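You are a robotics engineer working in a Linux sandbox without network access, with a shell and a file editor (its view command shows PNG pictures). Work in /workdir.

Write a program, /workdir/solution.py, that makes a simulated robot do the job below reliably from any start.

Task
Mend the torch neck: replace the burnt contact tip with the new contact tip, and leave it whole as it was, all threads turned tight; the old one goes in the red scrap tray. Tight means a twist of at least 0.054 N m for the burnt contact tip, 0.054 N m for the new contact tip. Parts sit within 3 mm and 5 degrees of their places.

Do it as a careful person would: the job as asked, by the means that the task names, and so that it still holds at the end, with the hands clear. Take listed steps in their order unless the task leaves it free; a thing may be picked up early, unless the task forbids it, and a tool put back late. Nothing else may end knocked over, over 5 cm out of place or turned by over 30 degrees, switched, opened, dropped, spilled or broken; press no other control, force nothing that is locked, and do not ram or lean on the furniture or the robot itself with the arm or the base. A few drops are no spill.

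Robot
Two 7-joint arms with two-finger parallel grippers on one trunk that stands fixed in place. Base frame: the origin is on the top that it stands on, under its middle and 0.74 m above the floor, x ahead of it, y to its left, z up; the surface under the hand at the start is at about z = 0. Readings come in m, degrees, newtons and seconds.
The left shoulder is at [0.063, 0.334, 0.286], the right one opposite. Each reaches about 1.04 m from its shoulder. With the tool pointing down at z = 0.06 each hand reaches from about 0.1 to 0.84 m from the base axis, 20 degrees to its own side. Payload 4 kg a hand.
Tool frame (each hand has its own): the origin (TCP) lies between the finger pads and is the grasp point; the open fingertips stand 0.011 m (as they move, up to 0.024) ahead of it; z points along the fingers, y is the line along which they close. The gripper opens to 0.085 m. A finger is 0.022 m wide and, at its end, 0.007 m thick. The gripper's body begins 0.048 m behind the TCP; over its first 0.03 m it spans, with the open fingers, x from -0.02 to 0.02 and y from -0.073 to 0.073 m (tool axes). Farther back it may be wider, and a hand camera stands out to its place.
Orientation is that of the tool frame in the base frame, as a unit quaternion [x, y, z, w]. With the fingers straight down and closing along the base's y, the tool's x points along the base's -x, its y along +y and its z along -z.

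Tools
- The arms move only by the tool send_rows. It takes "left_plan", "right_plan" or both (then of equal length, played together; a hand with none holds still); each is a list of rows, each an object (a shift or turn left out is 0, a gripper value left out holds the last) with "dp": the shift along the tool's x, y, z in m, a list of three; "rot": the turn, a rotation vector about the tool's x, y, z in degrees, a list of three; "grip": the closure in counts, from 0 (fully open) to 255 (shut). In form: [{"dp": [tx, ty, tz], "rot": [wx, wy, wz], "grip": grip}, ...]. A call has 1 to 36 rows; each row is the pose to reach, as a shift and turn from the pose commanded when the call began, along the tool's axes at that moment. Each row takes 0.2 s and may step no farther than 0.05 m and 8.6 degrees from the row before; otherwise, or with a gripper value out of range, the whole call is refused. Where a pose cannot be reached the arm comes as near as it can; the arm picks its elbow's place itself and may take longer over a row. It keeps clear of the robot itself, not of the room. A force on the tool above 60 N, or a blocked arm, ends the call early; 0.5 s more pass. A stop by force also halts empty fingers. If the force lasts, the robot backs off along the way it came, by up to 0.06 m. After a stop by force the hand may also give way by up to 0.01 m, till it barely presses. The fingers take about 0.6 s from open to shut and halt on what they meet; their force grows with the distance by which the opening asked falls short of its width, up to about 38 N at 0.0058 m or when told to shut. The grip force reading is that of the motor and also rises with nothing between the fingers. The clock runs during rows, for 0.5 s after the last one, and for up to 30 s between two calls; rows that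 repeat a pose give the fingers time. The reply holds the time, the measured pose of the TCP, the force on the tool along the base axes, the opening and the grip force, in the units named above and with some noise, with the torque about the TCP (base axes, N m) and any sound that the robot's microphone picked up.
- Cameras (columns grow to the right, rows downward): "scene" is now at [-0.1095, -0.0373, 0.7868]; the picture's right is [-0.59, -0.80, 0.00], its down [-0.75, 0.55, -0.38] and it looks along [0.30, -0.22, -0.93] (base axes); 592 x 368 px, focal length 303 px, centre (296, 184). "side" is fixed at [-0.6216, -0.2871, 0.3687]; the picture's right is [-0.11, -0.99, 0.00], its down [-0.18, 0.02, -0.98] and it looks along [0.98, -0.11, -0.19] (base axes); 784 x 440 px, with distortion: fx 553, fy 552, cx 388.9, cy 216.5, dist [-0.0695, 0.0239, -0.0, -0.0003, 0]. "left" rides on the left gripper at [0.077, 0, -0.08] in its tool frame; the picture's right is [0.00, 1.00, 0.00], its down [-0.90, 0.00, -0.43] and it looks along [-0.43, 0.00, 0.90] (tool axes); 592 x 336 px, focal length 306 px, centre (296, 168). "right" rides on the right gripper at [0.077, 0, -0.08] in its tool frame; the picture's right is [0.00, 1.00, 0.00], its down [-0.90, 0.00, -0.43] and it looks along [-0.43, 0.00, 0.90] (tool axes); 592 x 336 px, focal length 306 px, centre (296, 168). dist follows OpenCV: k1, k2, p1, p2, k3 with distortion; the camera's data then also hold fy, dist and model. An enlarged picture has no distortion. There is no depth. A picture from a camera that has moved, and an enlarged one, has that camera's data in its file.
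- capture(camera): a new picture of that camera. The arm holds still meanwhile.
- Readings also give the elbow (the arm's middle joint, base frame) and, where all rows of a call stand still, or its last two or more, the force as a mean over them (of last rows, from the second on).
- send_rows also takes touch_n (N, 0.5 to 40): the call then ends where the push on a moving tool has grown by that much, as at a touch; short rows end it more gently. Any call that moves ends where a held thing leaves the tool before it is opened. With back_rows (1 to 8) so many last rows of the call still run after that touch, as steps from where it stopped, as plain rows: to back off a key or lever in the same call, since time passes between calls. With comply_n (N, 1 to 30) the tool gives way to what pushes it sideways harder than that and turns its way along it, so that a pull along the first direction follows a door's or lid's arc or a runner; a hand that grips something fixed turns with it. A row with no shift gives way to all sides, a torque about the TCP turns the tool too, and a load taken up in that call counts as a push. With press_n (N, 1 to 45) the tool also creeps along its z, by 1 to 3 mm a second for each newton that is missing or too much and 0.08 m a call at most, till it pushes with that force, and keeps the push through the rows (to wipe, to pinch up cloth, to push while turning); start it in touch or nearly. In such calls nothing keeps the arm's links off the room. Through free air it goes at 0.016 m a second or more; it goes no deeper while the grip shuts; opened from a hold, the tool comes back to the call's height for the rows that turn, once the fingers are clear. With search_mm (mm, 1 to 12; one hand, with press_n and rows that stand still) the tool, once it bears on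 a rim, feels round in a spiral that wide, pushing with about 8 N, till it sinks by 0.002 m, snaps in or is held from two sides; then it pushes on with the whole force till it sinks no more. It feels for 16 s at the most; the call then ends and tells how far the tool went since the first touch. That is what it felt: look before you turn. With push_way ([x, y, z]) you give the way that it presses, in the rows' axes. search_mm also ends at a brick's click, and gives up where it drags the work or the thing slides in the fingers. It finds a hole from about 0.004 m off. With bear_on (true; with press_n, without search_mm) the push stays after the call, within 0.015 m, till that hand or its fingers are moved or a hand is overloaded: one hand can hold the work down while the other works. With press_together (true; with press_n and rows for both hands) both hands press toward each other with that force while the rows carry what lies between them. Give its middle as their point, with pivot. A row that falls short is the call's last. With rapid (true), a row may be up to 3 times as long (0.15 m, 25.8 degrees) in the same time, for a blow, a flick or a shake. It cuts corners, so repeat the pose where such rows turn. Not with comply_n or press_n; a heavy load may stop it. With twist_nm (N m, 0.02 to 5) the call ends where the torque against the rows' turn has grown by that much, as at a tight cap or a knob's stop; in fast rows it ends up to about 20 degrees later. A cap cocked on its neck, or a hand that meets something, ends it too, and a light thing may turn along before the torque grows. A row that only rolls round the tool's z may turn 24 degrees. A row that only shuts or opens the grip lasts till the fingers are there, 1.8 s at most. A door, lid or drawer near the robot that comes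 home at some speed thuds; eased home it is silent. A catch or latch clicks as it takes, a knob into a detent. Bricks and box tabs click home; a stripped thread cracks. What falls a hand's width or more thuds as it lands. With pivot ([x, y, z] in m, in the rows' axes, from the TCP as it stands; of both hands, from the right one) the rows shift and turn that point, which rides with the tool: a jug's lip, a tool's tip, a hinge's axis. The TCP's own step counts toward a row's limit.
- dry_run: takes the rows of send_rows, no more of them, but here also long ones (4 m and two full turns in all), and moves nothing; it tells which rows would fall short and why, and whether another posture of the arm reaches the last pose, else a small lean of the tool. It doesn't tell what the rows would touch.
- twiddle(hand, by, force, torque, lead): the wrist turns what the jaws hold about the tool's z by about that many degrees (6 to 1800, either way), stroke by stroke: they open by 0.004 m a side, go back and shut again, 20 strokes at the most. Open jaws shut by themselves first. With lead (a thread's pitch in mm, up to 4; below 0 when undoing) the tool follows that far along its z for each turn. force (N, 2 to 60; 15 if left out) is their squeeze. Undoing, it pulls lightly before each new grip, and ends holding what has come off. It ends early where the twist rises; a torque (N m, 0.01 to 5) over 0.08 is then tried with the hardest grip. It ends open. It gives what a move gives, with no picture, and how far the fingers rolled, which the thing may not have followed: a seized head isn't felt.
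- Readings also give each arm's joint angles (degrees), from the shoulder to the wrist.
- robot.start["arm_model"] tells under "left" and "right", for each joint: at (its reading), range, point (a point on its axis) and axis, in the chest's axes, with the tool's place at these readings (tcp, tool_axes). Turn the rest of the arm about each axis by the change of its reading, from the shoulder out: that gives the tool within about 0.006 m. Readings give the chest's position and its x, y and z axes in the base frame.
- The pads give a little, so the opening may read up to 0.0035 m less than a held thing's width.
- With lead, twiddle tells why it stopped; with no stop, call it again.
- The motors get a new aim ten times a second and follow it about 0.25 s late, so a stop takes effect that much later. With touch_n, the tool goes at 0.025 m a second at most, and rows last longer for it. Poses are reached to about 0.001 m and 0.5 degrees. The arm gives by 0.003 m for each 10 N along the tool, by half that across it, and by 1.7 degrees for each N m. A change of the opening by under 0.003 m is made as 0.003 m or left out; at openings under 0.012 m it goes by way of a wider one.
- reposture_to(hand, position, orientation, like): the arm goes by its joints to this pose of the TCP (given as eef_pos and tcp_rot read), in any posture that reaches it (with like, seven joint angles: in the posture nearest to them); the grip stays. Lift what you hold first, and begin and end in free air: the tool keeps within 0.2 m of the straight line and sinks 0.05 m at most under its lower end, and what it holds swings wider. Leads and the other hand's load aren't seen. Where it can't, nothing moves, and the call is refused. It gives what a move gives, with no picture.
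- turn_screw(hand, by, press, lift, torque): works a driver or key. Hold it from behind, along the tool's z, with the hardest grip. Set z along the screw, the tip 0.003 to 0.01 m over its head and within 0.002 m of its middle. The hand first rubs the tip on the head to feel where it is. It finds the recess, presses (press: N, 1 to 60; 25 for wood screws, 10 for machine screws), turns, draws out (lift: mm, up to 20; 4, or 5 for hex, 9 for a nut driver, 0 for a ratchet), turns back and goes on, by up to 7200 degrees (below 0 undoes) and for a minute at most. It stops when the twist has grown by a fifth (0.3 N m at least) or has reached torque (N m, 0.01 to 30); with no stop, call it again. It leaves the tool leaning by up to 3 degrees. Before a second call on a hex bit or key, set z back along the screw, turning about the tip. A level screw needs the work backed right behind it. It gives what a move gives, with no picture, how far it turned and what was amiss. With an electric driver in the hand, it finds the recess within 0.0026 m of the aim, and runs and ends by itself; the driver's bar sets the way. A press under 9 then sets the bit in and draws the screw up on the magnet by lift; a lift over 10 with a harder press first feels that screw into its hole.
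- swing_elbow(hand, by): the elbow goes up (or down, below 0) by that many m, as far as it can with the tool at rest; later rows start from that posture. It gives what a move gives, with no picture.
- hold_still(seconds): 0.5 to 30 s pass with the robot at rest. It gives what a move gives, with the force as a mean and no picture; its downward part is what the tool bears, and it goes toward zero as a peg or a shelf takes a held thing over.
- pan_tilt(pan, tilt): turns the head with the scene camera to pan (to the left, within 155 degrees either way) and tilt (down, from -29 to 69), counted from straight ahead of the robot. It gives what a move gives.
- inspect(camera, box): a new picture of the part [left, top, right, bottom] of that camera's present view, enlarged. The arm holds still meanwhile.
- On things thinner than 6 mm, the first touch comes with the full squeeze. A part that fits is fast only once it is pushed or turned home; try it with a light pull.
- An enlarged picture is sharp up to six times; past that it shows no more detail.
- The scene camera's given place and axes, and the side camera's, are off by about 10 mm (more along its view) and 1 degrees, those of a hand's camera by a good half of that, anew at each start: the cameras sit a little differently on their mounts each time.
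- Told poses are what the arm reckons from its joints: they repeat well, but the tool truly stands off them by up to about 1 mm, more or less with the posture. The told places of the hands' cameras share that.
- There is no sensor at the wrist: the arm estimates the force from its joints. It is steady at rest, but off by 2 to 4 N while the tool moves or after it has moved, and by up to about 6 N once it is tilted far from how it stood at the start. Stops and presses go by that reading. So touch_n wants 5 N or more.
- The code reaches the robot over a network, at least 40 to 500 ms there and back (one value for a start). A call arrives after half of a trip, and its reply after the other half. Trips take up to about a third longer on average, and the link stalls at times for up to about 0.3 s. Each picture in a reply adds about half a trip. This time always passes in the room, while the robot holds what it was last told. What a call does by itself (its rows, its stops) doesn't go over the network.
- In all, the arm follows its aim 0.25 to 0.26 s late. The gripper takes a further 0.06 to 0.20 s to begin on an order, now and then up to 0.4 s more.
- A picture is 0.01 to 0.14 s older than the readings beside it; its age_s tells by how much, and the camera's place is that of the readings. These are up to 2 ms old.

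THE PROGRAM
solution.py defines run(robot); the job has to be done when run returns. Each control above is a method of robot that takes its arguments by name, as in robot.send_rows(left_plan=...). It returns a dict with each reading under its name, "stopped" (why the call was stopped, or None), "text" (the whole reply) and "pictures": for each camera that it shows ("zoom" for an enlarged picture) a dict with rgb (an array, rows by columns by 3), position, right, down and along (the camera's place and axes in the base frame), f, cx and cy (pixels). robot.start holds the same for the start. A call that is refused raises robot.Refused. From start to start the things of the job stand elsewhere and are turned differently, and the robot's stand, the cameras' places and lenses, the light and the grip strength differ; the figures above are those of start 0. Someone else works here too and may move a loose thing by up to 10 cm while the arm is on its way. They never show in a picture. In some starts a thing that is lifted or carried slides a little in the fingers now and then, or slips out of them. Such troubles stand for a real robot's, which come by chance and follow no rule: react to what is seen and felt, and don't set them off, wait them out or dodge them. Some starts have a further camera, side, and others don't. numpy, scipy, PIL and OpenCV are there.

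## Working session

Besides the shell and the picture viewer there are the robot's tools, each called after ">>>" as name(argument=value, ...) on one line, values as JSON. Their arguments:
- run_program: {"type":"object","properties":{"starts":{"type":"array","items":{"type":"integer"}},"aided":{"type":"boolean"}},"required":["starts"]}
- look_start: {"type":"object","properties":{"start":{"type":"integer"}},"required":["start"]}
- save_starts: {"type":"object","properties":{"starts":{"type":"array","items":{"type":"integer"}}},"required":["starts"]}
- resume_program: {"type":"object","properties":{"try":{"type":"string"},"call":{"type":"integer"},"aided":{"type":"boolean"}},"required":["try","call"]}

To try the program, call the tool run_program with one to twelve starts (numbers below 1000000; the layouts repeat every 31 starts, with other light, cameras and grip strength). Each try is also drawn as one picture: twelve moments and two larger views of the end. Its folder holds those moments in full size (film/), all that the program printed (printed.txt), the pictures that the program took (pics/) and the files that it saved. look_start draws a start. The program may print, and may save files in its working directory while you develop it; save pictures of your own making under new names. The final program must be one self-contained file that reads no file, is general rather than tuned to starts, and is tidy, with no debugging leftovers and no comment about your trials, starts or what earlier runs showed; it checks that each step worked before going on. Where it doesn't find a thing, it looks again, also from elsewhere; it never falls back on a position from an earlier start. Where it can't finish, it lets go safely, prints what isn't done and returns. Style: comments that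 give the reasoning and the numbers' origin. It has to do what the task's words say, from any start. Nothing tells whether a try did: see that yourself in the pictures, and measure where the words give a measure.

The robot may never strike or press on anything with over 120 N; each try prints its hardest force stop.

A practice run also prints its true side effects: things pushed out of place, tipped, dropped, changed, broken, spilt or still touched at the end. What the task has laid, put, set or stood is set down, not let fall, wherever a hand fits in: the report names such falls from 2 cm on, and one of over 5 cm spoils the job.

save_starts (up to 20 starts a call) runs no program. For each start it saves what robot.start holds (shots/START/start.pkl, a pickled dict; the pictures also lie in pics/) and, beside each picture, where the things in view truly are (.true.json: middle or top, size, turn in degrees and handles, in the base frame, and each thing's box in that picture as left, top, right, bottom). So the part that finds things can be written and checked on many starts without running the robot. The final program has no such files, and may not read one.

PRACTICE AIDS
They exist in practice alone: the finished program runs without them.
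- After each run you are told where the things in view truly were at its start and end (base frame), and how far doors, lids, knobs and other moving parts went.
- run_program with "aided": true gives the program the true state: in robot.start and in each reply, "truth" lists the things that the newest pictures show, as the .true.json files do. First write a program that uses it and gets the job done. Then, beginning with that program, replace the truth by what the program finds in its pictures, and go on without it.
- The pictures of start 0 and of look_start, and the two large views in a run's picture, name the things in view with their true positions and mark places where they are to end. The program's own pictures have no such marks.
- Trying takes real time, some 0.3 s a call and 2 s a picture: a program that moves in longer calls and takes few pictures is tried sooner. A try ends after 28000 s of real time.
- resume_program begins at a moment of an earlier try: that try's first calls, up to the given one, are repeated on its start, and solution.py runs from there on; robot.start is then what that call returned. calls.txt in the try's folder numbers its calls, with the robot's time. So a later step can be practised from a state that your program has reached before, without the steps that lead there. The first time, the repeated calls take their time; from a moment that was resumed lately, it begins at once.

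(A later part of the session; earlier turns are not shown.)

```bash
cd /workdir && cat src/0_head.py src/a_geom.py src/b_shapes.py src/c_view.py
```

```text
"""Replaces the burnt contact tip of a welding torch neck that stands upright in a clamp.

The nozzle is a push fit over the tip, so the order is: pull the nozzle off and stand it aside, unscrew the burnt
tip and lay it in the red tray, screw the new tip in, and push the nozzle home again.

The head's camera finds things roughly. The camera of the working hand, calibrated on the clamp, then measures them
to a fraction of a millimetre by fitting their outlines. Every move is planned round a model of the bench, and every
step is checked by sight or by feel and begun again if it went wrong. Lengths are in metres, in the base frame.
"""
import collections
import contextlib
import copy
import dataclasses
import functools
import itertools

import cv2
import numpy as np
from scipy.ndimage import distance_transform_edt, map_coordinates
from scipy.spatial.transform import Rotation

UP = np.array([0.0, 0.0, 1.0])


# ---------------------------------------------------------------- geometry

def unit(v):
    v = np.asarray(v, float)
    return v / np.linalg.norm(v)


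def turn(axis, degrees):
    return Rotation.from_rotvec(unit(axis) * np.radians(degrees)).as_matrix()


def level(degrees):
    """The level unit vector with this bearing."""
    return np.array([np.cos(np.radians(degrees)), np.sin(np.radians(degrees)), 0.0])


def bearing(v):
    return np.degrees(np.arctan2(v[1], v[0]))


def wrapped(radians):
    return (radians + np.pi) % (2 * np.pi) - np.pi


def angle_between(a, b):
    return np.degrees(np.arccos(np.clip(unit(a) @ unit(b), -1, 1)))


def frame(z, x):
    """Axes with this z, and with x as near to the given one as can be."""
    z = unit(z)
    x = unit(x - (x @ z) * z)
    return np.column_stack([x, np.cross(z, x), z])


def pointing_down(yaw):
    """Tool axes with the fingers straight down and the hand camera at this bearing."""
    return frame(-UP, level(yaw))


def leaning_tools(leans, step):
    """Tool axes that point straight down or lean by these degrees, toward bearings a step apart, turned all round."""
    leans = [np.eye(3)] + [turn(level(way), lean) for lean in leans for way in range(0, 360, step)]
    return np.array([lean @ pointing_down(yaw) for lean in leans for yaw in range(0, 360, 30)])


def any_frame(z):
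    return frame(z, np.eye(3)[np.argmin(np.abs(z))])


def upright(pose):
    """Whether a part with this pose (middle, axis) is within 26 degrees of standing on its lower end."""
    return pose[1][2] > 0.9


def box(x0, x1, y0, y1, z0, z1):
    return np.array([[x, y, z] for x in (x0, x1) for y in (y0, y1) for z in (z0, z1)], float)


def ring(radius, height, x=0.0, y=0.0, n=32):
    t = np.arange(n) * 2 * np.pi / n
    return np.column_stack([x + radius * np.cos(t), y + radius * np.sin(t), np.full(n, height)])


def lathe(sections):
    """Convex pieces of a turned part, from rows of (height, radius, height, radius)."""
    return [np.vstack([ring(r0, h0), ring(r1, h1)]) for h0, r0, h1, r1 in sections]


def place(points, pose):
    """Points of a thing that stands on the bench at pose = (x, y, yaw)."""
    return points @ turn(UP, pose[2]).T + [pose[0], pose[1], 0.0]


class Solid:
    """A box whose upright edges may be rounded; rounded all the way it is a cylinder."""

    def __init__(self, centre, half, axes=np.eye(3), rounding=0.0):
        self.centre, self.half = np.array(centre, float), np.array(half, float)
        self.axes, self.rounding = axes, rounding

    @staticmethod
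    def spanning(x0, x1, y0, y1, z0, z1):
        low, high = np.array([x0, y0, z0]), np.array([x1, y1, z1])
        return Solid((low + high) / 2, np.abs(high - low) / 2)

    @staticmethod
    def rod(start, end, radius):
        span = np.subtract(end, start)
        return Solid(np.add(start, end) / 2, [radius, radius, np.linalg.norm(span) / 2], any_frame(span), radius)

    def moved(self, shift, axes):
        return Solid(shift + axes @ self.centre, self.half, axes @ self.axes, self.rounding)

    def placed(self, pose):
        return self.moved(np.array([pose[0], pose[1], 0.0]), turn(UP, pose[2]))

    def grown(self, by):
        return Solid(self.centre, self.half + by, self.axes, self.rounding + by * (self.rounding > 0))

    def distance(self, points, overhead=1.0):
        """Signed distance of points; a gap over the top counts `overhead` times."""
        local = (points - self.centre) @ self.axes
        x = np.abs(local[..., 0]) - (self.half[0] - self.rounding)
        y = np.abs(local[..., 1]) - (self.half[1] - self.rounding)
        side = np.hypot(np.maximum(x, 0), np.maximum(y, 0)) + np.minimum(np.maximum(x, y), 0) - self.rounding
        end = np.abs(local[..., 2]) - self.half[2]
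        if self.axes[2, 2] > 0.999:
            end = np.where(local[..., 2] > 0, end * overhead, end)
        return np.hypot(np.maximum(side, 0), np.maximum(end, 0)) + np.minimum(np.maximum(side, end), 0)

    def blocks(self, points, eye):
        """Whether the line of sight from the eye to each point passes through it. Round counts as eight-sided."""
        faces = self.axes @ np.array([[1, 0, 0, 0.707, 0.707], [0, 1, 0, 0.707, -0.707], [0, 0, 1, 0, 0]])
        half = np.append(self.half, [0.707 * (self.half[:2].sum() - 2 * self.rounding) + self.rounding] * 2)
        start, ways = (eye - self.centre) @ faces, (points - eye) @ faces + 1e-12
        first, second = (-half - start) / ways, (half - start) / ways
        enter, leave = np.minimum(first, second).max(-1), np.maximum(first, second).min(-1)
        return (enter < leave) & (enter < 1) & (leave > 0)

    def skin(self, step):
        """Points on the surface, about `step` apart."""
        grids = [np.linspace(-h, h, int(np.ceil(2 * h / step)) + 1) for h in self.half]
        points = np.stack(np.meshgrid(*grids), -1).reshape(-1, 3)
        points = points[(np.abs(points) > self.half - 1e-9).any(1)]
        if self.rounding:
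            flat = points[:, :2]
            flat *= np.minimum(1, self.rounding / (np.linalg.norm(flat, axis=1, keepdims=True) + 1e-9))
        return self.centre + points @ self.axes.T


def hidden(points, eye, solids):
    covered = np.zeros(points.shape[:-1], bool)
    for solid in solids:
        covered |= solid.blocks(points, eye)
    return covered


# ---------------------------------------------------------------- the robot's shape
# The opening, the pads' width and the camera's mount are from the robot's description; the other sizes were
# measured in pictures of it, and rounded up.

CAMERA_PLACE = np.array([0.077, 0.0, -0.0805])
CAMERA_PITCH = 25.5
CAMERA_AXES = turn([0, 1, 0], -CAMERA_PITCH) @ turn(UP, 90)
FULL_OPENING = 0.085
PAD_HALF_WIDTH, PAD_LENGTH = 0.011, 0.0375


def fingertip_lead(opening):
    """How far the fingertips stand ahead of the TCP: they swing on 57 mm links, 11 mm open, 24.5 shut."""
    return np.sqrt(0.057 ** 2 - (opening / 2 - 0.0057) ** 2) - 0.0325


def finger_solids(opening):
    tip, inner = fingertip_lead(opening), opening / 2
    link_end = -0.063 - 0.022 * (opening / FULL_OPENING) ** 2
    solids = []
    for side in (1, -1):
        def part(half_x, y0, y1, z0, z1):
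            return Solid.spanning(-half_x, half_x, side * y0, side * y1, z0, z1)
        solids += [part(PAD_HALF_WIDTH, inner, inner + 0.007, tip - PAD_LENGTH, tip),
                   part(0.009, inner, inner + 0.0125, tip - 0.042, tip - 0.0065),
                   part(0.0135, inner, inner + 0.031, tip - 0.060, tip - 0.040),
                   part(0.0195, inner - 0.004, inner + 0.011, -0.048, tip - 0.040),
                   part(0.0135, 0.03, max(0.064, inner + 0.031), link_end - 0.006, tip - 0.058)]
    return solids


HAND_BODY = [Solid.spanning(-0.02, 0.02, -0.043, 0.043, -0.10, -0.048),      # palm
             Solid.rod([0, 0, -0.098], [0, 0, -0.14], 0.039),                # motor housing
             Solid.spanning(-0.055, -0.03, -0.016, 0.016, -0.12, -0.081),    # cable box
             Solid.spanning(0.03, 0.098, -0.016, 0.016, -0.116, -0.077),     # hand camera on its strut
             Solid.spanning(0.0, 0.077, -0.047, 0.047, -0.165, -0.137),      # the wrist's own camera module
             Solid.rod([0, 0, -0.14], [0, 0, -0.29], 0.046)]                 # wrist
WRIST_SETBACK = 0.31    # from the TCP back to where the wrist bends
JOINT_MARGIN = 0.12     # rad; kept from the joints' stops, for the corrections that follow a move
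JOINT_LEVERS = np.array([0.65, 0.65, 0.45, 0.5, 0.25, 0.33, 0.1])   # from each joint's axis to the hand's far parts
WORKING_RANGE = 0.85    # from the base axis, with the tool pointing down

# The stand carries the head on a pole, whose foot has a plate that juts out ahead.
POLE = [Solid.rod([0, 0, 0], [0, 0, 0.09], 0.052),
        Solid.spanning(-0.095, 0.077, -0.034, 0.034, 0.085, 0.112),
        Solid.rod([0, 0, 0.11], [-0.075, 0, 0.46], 0.024)]
HEAD = [Solid.rod([-0.075, 0, 0.46], [-0.14, 0, 0.76], 0.03), Solid([-0.14, 0, 0.82], [0.1, 0.1, 0.08], rounding=0.1)]


def pan_toward(point):
    return bearing(point[:2] - HEAD[1].centre[:2])


# ---------------------------------------------------------------- the things of the job
# Sizes (m) were measured in calibrated close-ups. Where things stand is found anew each time.

PLATE = (0.0593, 0.0391, 0.010)     # half length, half width and thickness of the clamp's base plate
SCREWS = [(x, y) for x in (-0.048, 0.048) for y in (-0.028, 0.028)]
CLAMP = [Solid.spanning(-0.06, 0.06, -0.04, 0.04, -0.01, PLATE[2]),
         Solid.spanning(-0.028, 0.028, -0.022, 0.022, 0.0, 0.049),      # the teal block
         Solid.spanning(-0.034, 0.034, -0.007, 0.007, 0.021, 0.036),    # the side bolt, on either end
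         Solid.rod([0, 0, 0.045], [0, 0, 0.064], 0.015),
         *[Solid.rod([x, y, 0], [x, y, 0.0127], 0.0052) for x, y in SCREWS]]
NOZZLE_SEAT = 0.064                 # height of the nozzle's lower end when it is home
NOZZLE_LOOSE = 0.076                # and when it only rests on the neck
NECK_TOP = 0.106
NECK = [Solid.rod([0, 0, NOZZLE_SEAT], [0, 0, 0.102], 0.0115), Solid.rod([0, 0, 0.1], [0, 0, NECK_TOP], 0.008)]
TIP_SEAT = 0.098                    # height of a tip's lower end when it is tight
TIP_LOOSE = 0.103                   # and when it only stands in the bore, on its first thread
PITCH_MM = 1.5

HOLDER = [Solid.spanning(-0.025, 0.025, -0.025, 0.025, -0.01, 0.016),
          Solid.spanning(-0.047, 0.047, -0.0115, 0.0115, -0.01, 0.0045)]

TRAY_HALF, TRAY_HEIGHT, TRAY_FLOOR = (0.06, 0.045), 0.026, 0.004
TRAY = [Solid.spanning(-0.06, 0.06, -0.045, 0.045, -0.01, TRAY_FLOOR),
        *[Solid.spanning(-0.06, 0.06, s * 0.040, s * 0.045, 0, TRAY_HEIGHT) for s in (1, -1)],
        *[Solid.spanning(s * 0.055, s * 0.06, -0.045, 0.045, 0, TRAY_HEIGHT) for s in (1, -1)]]

# The leaflet is a board that leans back on a prop. Its origin is its lower edge's middle.
BOARD_HALF, BOARD_LENGTH, BOARD_SLOPE = 0.21, 0.305, 60
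BOARD_AXES = turn([1, 0, 0], BOARD_SLOPE)
LEAFLET = [Solid.spanning(-BOARD_HALF, BOARD_HALF, -0.002, BOARD_LENGTH, -0.04, 0).moved(np.zeros(3), BOARD_AXES),
           Solid.spanning(-BOARD_HALF, BOARD_HALF, 0.09, 0.195, 0, 0.15)]
BENCH = Solid.spanning(-2, 2, -2, 2, -1, 0)
LOW_BENCH = BENCH.grown(-0.002)     # for grips on lying parts, which take the fingertips to 1 mm from the top


class Part:
    """A turned part. Its frame has the origin at mid length, and z toward the end that is up when fitted.

    `edge` is the look that falls off at its outline, and `marks` are the looks of patches that give it away."""

    def __init__(self, name, sections, seat, edge, marks=(), width=0.0, shank=(0, 0)):
        self.name, self.seat, self.marks, self.width = name, seat, marks, width
        self.length = sections[-1][2]
        sections = np.array(sections) - np.array([1, 0, 1, 0]) * self.length / 2
        self.cylinders = [(h0, h1, r0) for h0, r0, h1, r1 in sections if r0 == r1]
        self.shank = np.array(shank) - self.length / 2      # the stretch that the pads may take
        self.profile = np.vstack([np.linspace(row[:2], row[2:], 12) for row in sections]).T
        self.pieces, self.edge = lathe(sections), edge
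        self.solids = [Solid.rod([0, 0, h0], [0, 0, h1], max(r0, r1)) for h0, r0, h1, r1 in sections]

    def lying(self, point, heading, floor_at=lambda points: 0.0):
        """Its pose (middle, axis) at rest on its side: as low as what is under it allows."""
        (along, radii), slopes = self.profile, np.radians(np.arange(-40, 40, 0.5))
        floors = floor_at(point + np.outer(along, level(heading)))
        heights = (floors + np.outer(np.cos(slopes), radii) - np.outer(np.sin(slopes), along)).max(1)
        slope = slopes[np.argmin(heights)]
        return np.append(point[:2], heights.min()), np.cos(slope) * level(heading) + np.sin(slope) * UP

    def standing(self, point, floor=0.0):
        return np.array([point[0], point[1], floor + self.length / 2]), UP

    def silhouette(self, pose):
        """What shows of it in about this pose: the look, the pieces in its own frame, and how hazy (m) the edge is."""
        return self.edge, self.pieces, 0.0

    def solids_at(self, pose):
        return [solid.moved(pose[0], any_frame(pose[1])) for solid in self.solids]


class Nozzle(Part):
    """It is a mirror with a sooty mouth. Standing, it mirrors the bench and only the mouth shows. Lying, it
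    mirrors the grey room over seven eighths of its width, and that band's edges are hazy by 3 mm."""

    def silhouette(self, pose):
        if upright(pose):
            return 'dim', [NOZZLE_MOUTH], 0.0
        return self.edge, [piece * [0.875, 0.875, 1] for piece in self.pieces], 0.003


# Pilot, thread, collar, shank and nose.
TIP_SECTIONS = [(0, 0.00395, 0.0026, 0.00395), (0.0026, 0.0047, 0.0079, 0.0047), (0.0079, 0.00925, 0.0107, 0.00925),
                (0.0107, 0.00612, 0.034, 0.00612), (0.034, 0.00612, 0.042, 0.0034)]
TIP_SIZES = dict(width=0.0123, shank=(0.0107, 0.034))
NEW_TIP = Part('new contact tip', TIP_SECTIONS, TIP_SEAT, 'red over green', ['copper'], **TIP_SIZES)
OLD_TIP = Part('burnt contact tip', TIP_SECTIONS, TIP_SEAT, 'short of red', ['burnt'], **TIP_SIZES)
NECK_RING = Part('brass top of the neck', [(0, 0.008, 0.0036, 0.008), (0.0036, 0.008, 0.0043, 0.0073)],
                 NECK_TOP - 0.0043, 'green over blue')
NOZZLE = Nozzle('nozzle', [(0, 0.015, 0.054, 0.015), (0.054, 0.015, 0.078, 0.0101)], NOZZLE_SEAT, 'colourless',
                ['pale', 'sooty'], width=0.030, shank=(0.018, 0.054))
NOZZLE_MOUTH = np.vstack([ring(0.0101, 0.039), ring(0.0113, 0.033)])    # the sooty top 6 mm of its cone


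# ---------------------------------------------------------------- pictures

PLAIN_TINT = (0.18, 0.3)     # the bench's colour ratios in white light


def ramp(value, zero, one):
    return np.clip((value - zero) / (one - zero), 0, 1)


def colour_logs(rgb):
    """Logs of brightness, red over green and green over blue. Shade leaves the last two alone."""
    logs = np.log(rgb + 8)      # the offset keeps the grain of dark pixels from counting as colour
    return logs.mean(2), logs[..., 0] - logs[..., 1], logs[..., 1] - logs[..., 2]


def bench_tint(picture):
    """The bench's two colour ratios as this camera shows them: the commonest yellowish colour."""
    _, red, yellow = colour_logs(cv2.GaussianBlur(picture['rgb'].astype(np.float32), (0, 0), 1.5))
    tan = (red > 0.03) & (red < 0.45) & (yellow > 0.16)
    return np.array([np.median(red[tan]), np.median(yellow[tan])]) if tan.mean() > 0.03 else None


class View:
    """A picture with its camera. Colours are judged against the bench's, which takes out the colour cast."""

    def __init__(self, picture, tint, position=None):
        self.rgb = cv2.GaussianBlur(picture['rgb'].astype(np.float32), (0, 0), 0.8)
        self.size = np.array(self.rgb.shape[1::-1])
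        self.f, self.centre = picture['f'], np.array([picture['cx'], picture['cy']])
        self.position = np.array(picture['position'] if position is None else position, float)
        self.axes = Rotation.from_matrix(np.column_stack([picture[k] for k in ('right', 'down', 'along')])).as_matrix()
        self.screens, self.maps = [], {}
        self.needs_bench = False    # whether a point counts as shown only with the bench behind it
        light, red, yellow = colour_logs(self.rgb)
        tint = PLAIN_TINT if tint is None else tint
        self.red, self.yellow = red - tint[0], yellow - tint[1]
        self.wood = ramp(np.hypot(self.red, self.yellow), 0.15, 0.08)
        self.light = light - np.median(light[self.wood > 0.5] if self.wood.mean() > 0.02 else light)

    def remounted(self, error):
        """The same picture from a camera that is shifted (m) and turned (rad) in its own axes."""
        other = copy.copy(self)
        other.position = self.position + self.axes @ error[:3]
        other.axes = self.axes @ Rotation.from_rotvec(error[3:]).as_matrix()
        return other

    def over_bench(self, more_screens=()):
        """The same picture for a grey thing, which has no outline against the leaflet or the robot."""
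        other = copy.copy(self)
        other.screens, other.needs_bench = self.screens + list(more_screens), True
        vars(other).pop('open_sight', None)
        return other

    def project(self, points):
        local = (points - self.position) @ self.axes
        return self.centre + self.f * local[..., :2] / np.maximum(local[..., 2:], 1e-3)

    def on_level(self, pixels, height):
        flat = (pixels - self.centre) / self.f
        rays = flat @ self.axes[:, :2].T + self.axes[:, 2]
        return self.position + rays * (height - self.position[2]) / np.minimum(rays[..., 2:], -1e-3)

    def scale(self, point):
        """Pixels per metre at this point."""
        return self.f / np.linalg.norm(point - self.position)

    def window(self, point, radius):
        """The box of pixels round a point, of the picture's shape. Enlarging past six times shows no more."""
        half = self.size / 2 * np.clip(2 * radius * self.scale(point) / self.size[1], 1 / 6, 1)
        middle = np.clip(self.project(point), half, self.size - half)
        return [int(round(edge)) for edge in (*(middle - half), *(middle + half))]

    def shows(self, points):
        pixels = self.project(points)
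        ends = self.on_level(pixels, 0.0) if self.needs_bench else points
        return ((pixels > 1) & (pixels < self.size - 1)).all(-1) & ~hidden(ends, self.position, self.screens)

    def open_sight(self):
        """Which pixels look down to the bench's level past the screens. A border of zeros surrounds it."""
        grid = np.stack(np.meshgrid(*[np.arange(2, n, 4) for n in self.size]), -1)
        clear = np.uint8(~hidden(self.on_level(grid, 0.0), self.position, self.screens))
        return np.pad(cv2.resize(clear, tuple(self.size), interpolation=cv2.INTER_NEAREST), 1)

    def votes(self, look, points, blur):
        """For each point, +1 to -1 for having the look or not, and whether this view has a say."""
        u, v = np.moveaxis(np.clip(self.project(points) + 1, 0, self.size + 1).astype(int), -1, 0)
        seen = self.open_sight[v, u]
        return np.pad(2 * self.map(look, blur) - 1, 1)[v, u] * seen, seen

    def map(self, look, blur=0):
        """How much each pixel has this look, from 0 to about 1."""
        if (look, blur) not in self.maps:
            self.maps[look, blur] = (cv2.GaussianBlur(self.map(look), (0, 0), blur) if blur
                                     else self.classify(look).astype(np.float32))
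        return self.maps[look, blur]

    def classify(self, look):
        """Against the wood's ratios (0, 0; grain +-0.04), grey lies at (-0.18, -0.29), teal at (-0.5, -0.35),
        the tray's red at (0.75, -0.2), copper near (0.4, 0.15), the burnt tip at (0, -0.21) and the nozzle's
        soot at (-0.085, -0.2)."""
        if look.startswith('not '):
            return 1 - self.map(look[4:])
        light, red, yellow = self.light, self.red, self.yellow
        grey = ramp(np.hypot(red + 0.18, yellow + 0.29), 0.17, 0.10)
        return {
            'wood': lambda: self.wood,
            'teal': lambda: ramp(red, -0.30, -0.40),
            'red': lambda: ramp(red - yellow, 0.45, 0.70) * ramp(yellow, 0.05, -0.05),
            'near teal': lambda: cv2.dilate(self.map('teal', 1), np.ones([int(0.06 * self.scale(np.zeros(3)))] * 2)),
            'copper': lambda: ramp(red, 0.08, 0.28) * ramp(yellow, -0.12, -0.02),
            'red over green': lambda: (self.rgb[..., 0] - self.rgb[..., 1]) / 100,
            'green over blue': lambda: (self.rgb[..., 1] - self.rgb[..., 2]) / 100,
            'off grey': lambda: 0.85 * red - 0.53 * yellow,     # across the line from wood to grey, where shade lies
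            'burnt': lambda: (ramp(np.abs(self.map('off grey', 1) - 0.14), 0.11, 0.05) * ramp(yellow, -0.03, -0.11)
                              * ramp(light, -0.15, -0.4)),
            'sooty': lambda: (ramp(np.hypot(red + 0.085, yellow + 0.2), 0.12, 0.06)
                              * ramp(np.abs(light + 0.65), 0.55, 0.35)),
            'short of red': lambda: -self.rgb[..., 0] / 100,
            'black': lambda: ramp(light, -0.7, -1.1),
            'pale': lambda: grey * ramp(light, -0.7, -0.4),
            'colourless': lambda: ramp(yellow, 0.0, -0.3),
            'bright': lambda: np.exp(light),
            'dim': lambda: -np.exp(light),
        }[look]()

    def sample(self, look, pixels):
        """The map's values there; NaN outside the picture. Pixel centres lie at half numbers."""
        flat = (pixels.reshape(-1, 2) - 0.5).T[::-1]
        values = map_coordinates(self.map(look), flat, order=1, cval=np.nan)
        return values.reshape(pixels.shape[:-1])

    def blobs(self, look, height, least, most):
        """Patches of this look whose area (m2) lies in the range: their points on a level at that height."""
        count, labels, stats, middles = cv2.connectedComponentsWithStats(
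            np.uint8(self.map(look, 1) > 0.5) * self.open_sight[1:-1, 1:-1])
        found = []
        for i in range(1, count):
            point = self.on_level(middles[i] + 0.5, height)
            if least < stats[i, cv2.CC_STAT_AREA] / self.scale(point) ** 2 < most:
                found.append(point)
        return found


def match(views, template, poses, blur):
    """How well a standing thing fits at each pose (x, y, yaw), from -1 to 1.

    The template lists points of the thing with the look that they should have. Points that no
    view shows count as nothing, so a half hidden thing is still found."""
    cos, sin = np.cos(np.radians(poses[:, 2:])), np.sin(np.radians(poses[:, 2:]))
    total = np.zeros(len(poses))
    for points, look in template:
        x, y, z = points.T
        there = np.stack([poses[:, :1] + cos * x - sin * y, poses[:, 1:2] + sin * x + cos * y, z + 0 * cos], -1)
        votes, voters = 0, 0
        for view in views:
            pixels = max(1, round(blur * view.scale(np.append(poses[:, :2].mean(0), 0))))
            vote, seen = view.votes(look, there, pixels)
            votes, voters = votes + vote, voters + seen
        total += (votes / np.maximum(voters, 1)).mean(1)
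    return total / len(template)


def search(views, template, poses, step, yaw_step, rounds=3):
    """The best of these poses, refined on ever finer grids, and its score."""
    around = np.stack(np.meshgrid(*[np.arange(-2, 3)] * 3), -1).reshape(-1, 3)
    for _ in range(rounds + 1):
        margin = max(0.7 * step, 0.003)
        scores = np.concatenate([match(views, template(margin), batch, 0.6 * margin)
                                 for batch in np.array_split(poses, len(poses) // 4000 + 1)])
        best = poses[np.argmax(scores)]
        step, yaw_step = step / 2, yaw_step / 2
        poses = best + around * [step, step, yaw_step]
    return best, scores.max()


def pose_grid(middle, reach, step, yaws):
    offsets = np.arange(-reach, reach + step / 2, step)
    return np.stack(np.meshgrid(middle[0] + offsets, middle[1] + offsets, yaws), -1).reshape(-1, 3)


def hull_sides(pixels):
    """The convex outline of these pixels: corner indices, and each side's outward normal."""
    corners = cv2.convexHull(pixels.astype(np.float32), returnPoints=False)[:, 0]
    sides = np.roll(pixels[corners], -1, 0) - pixels[corners]
    lengths = np.linalg.norm(sides, axis=1) + 1e-9
    normals = sides[:, ::-1] * [1, -1] / lengths[:, None]
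    return corners, lengths, normals * np.sign(((pixels[corners] - pixels.mean(0)) * normals).sum())


def outline_samples(view, groups):
    """Points along the visible outlines, each as a blend of two of its piece's points.

    Groups are (look, convex pieces), listed from back to front; the pieces of a group make one
    silhouette, and a group without a look only hides what is behind it."""
    pieces = [(rank, look, points) for rank, (look, group) in enumerate(groups) for points in group]
    pixels = [view.project(points) for _, _, points in pieces]
    hulls = [hull_sides(p) for p in pixels]
    first = np.cumsum([0] + [len(p) for p in pixels])
    for i, (rank, look, points) in enumerate(pieces):
        if look is None:
            continue
        corners, lengths, normals = hulls[i]
        run = np.append(0, np.cumsum(lengths))
        count = int(np.clip(run[-1] / 4, 12, 90))
        along = (np.arange(count) + 0.5) * run[-1] / count
        side = np.searchsorted(run, along) - 1
        share = ((along - run[side]) / lengths[side])[:, None]
        a, b = corners[side], np.roll(corners, -1)[side]
        spots = (1 - share) * pixels[i][a] + share * pixels[i][b]
        keep = view.shows((1 - share) * points[a] + share * points[b])
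        for j, (other_rank, _, _) in enumerate(pieces):
            if j != i and other_rank >= rank:
                other_corners, _, other_normals = hulls[j]
                outside = (spots @ other_normals.T - (pixels[j][other_corners] * other_normals).sum(1)).max(1)
                keep &= outside > (0.3 if other_rank == rank else 2.5)
        if keep.any():
            yield look, spots[keep], normals[side][keep], first[i] + a[keep], first[i] + b[keep], share[keep]


def edge_offsets(view, look, spots, normals, reach):
    """How far out along each normal the look falls off most steeply (pixels); NaN where it doesn't.

    A fall of under 0.08 may be the wood's grain. A parabola through the peak gives the fraction of a pixel."""
    steps = np.arange(-np.ceil(reach), np.ceil(reach) + 0.1, 0.5)
    line = spots[:, None] + steps[:, None] * normals[:, None]
    span = normals[:, None] * np.clip(reach / 6, 1, 3)
    drop = np.nan_to_num(view.sample(look, line - span) - view.sample(look, line + span))
    best = np.argmax(drop * np.exp(-0.5 * (steps / reach) ** 2), 1).clip(1, len(steps) - 2)
    before, peak, after = (drop[np.arange(len(spots)), best + k] for k in (-1, 0, 1))
    fine = np.clip(0.25 * (before - after) / np.minimum(before - 2 * peak + after, -1e-6), -0.5, 0.5)
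    return np.where((peak > 0.08) & (peak > 0.95 * np.maximum(before, after)), steps[best] + fine, np.nan)


def fit_outlines(scene, guess, spread, reaches):
    """Fits numbers to pictures by the outlines that they predict.

    scene(numbers) gives the views and the groups of pieces. The numbers are held to the guess by
    its spread. Edges are sought within each of the reaches (m) in turn. Returns the numbers and the
    share of the visible outline that lies on an edge."""
    guess, spread = np.array(guess, float), np.array(spread, float)
    numbers, support = guess.copy(), 0.0

    def stacked(values):
        views, groups = scene(values)
        points = np.vstack([piece for _, group in groups for piece in group])
        return [view.project(points) for view in views], points.mean(0)

    for reach in reaches:
        views, groups = scene(numbers)
        pixels, middle = stacked(numbers)
        nudged = [stacked(numbers + 0.01 * step)[0] for step in np.diag(spread)]
        offsets, slopes = [], []
        for k, view in enumerate(views):
            scale = view.scale(middle)
            rates = np.stack([(moved[k] - pixels[k]) * 100 for moved in nudged], -1)
            for look, spots, normals, a, b, share in outline_samples(view, groups):
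                offsets.append(edge_offsets(view, look, spots, normals, max(2.5, reach * scale)) / scale)
                blend = (1 - share[..., None]) * rates[a] + share[..., None] * rates[b]
                slopes.append((blend * normals[..., None]).sum(1) / scale)
        if not offsets:
            return numbers, 0.0
        offsets, slopes = np.concatenate(offsets), np.vstack(slopes)
        found = ~np.isnan(offsets)
        offsets, slopes, step = offsets[found], slopes[found], np.zeros(len(guess))
        for _ in range(6):
            # Cauchy weights drop stray edges. Neighbouring samples err alike, so four count as one.
            weights = 1 / ((reach / 4) ** 2 + (offsets - slopes @ step) ** 2) / 4
            step = np.linalg.solve(slopes.T @ (slopes * weights[:, None]) + np.eye(len(guess)),
                                   slopes.T @ (weights * offsets) - (numbers - guess) / spread)
        numbers = numbers + step * spread
        support = np.sum(np.abs(offsets - slopes @ step) < reach / 2) / max(len(found), 30)
    return numbers, support
```

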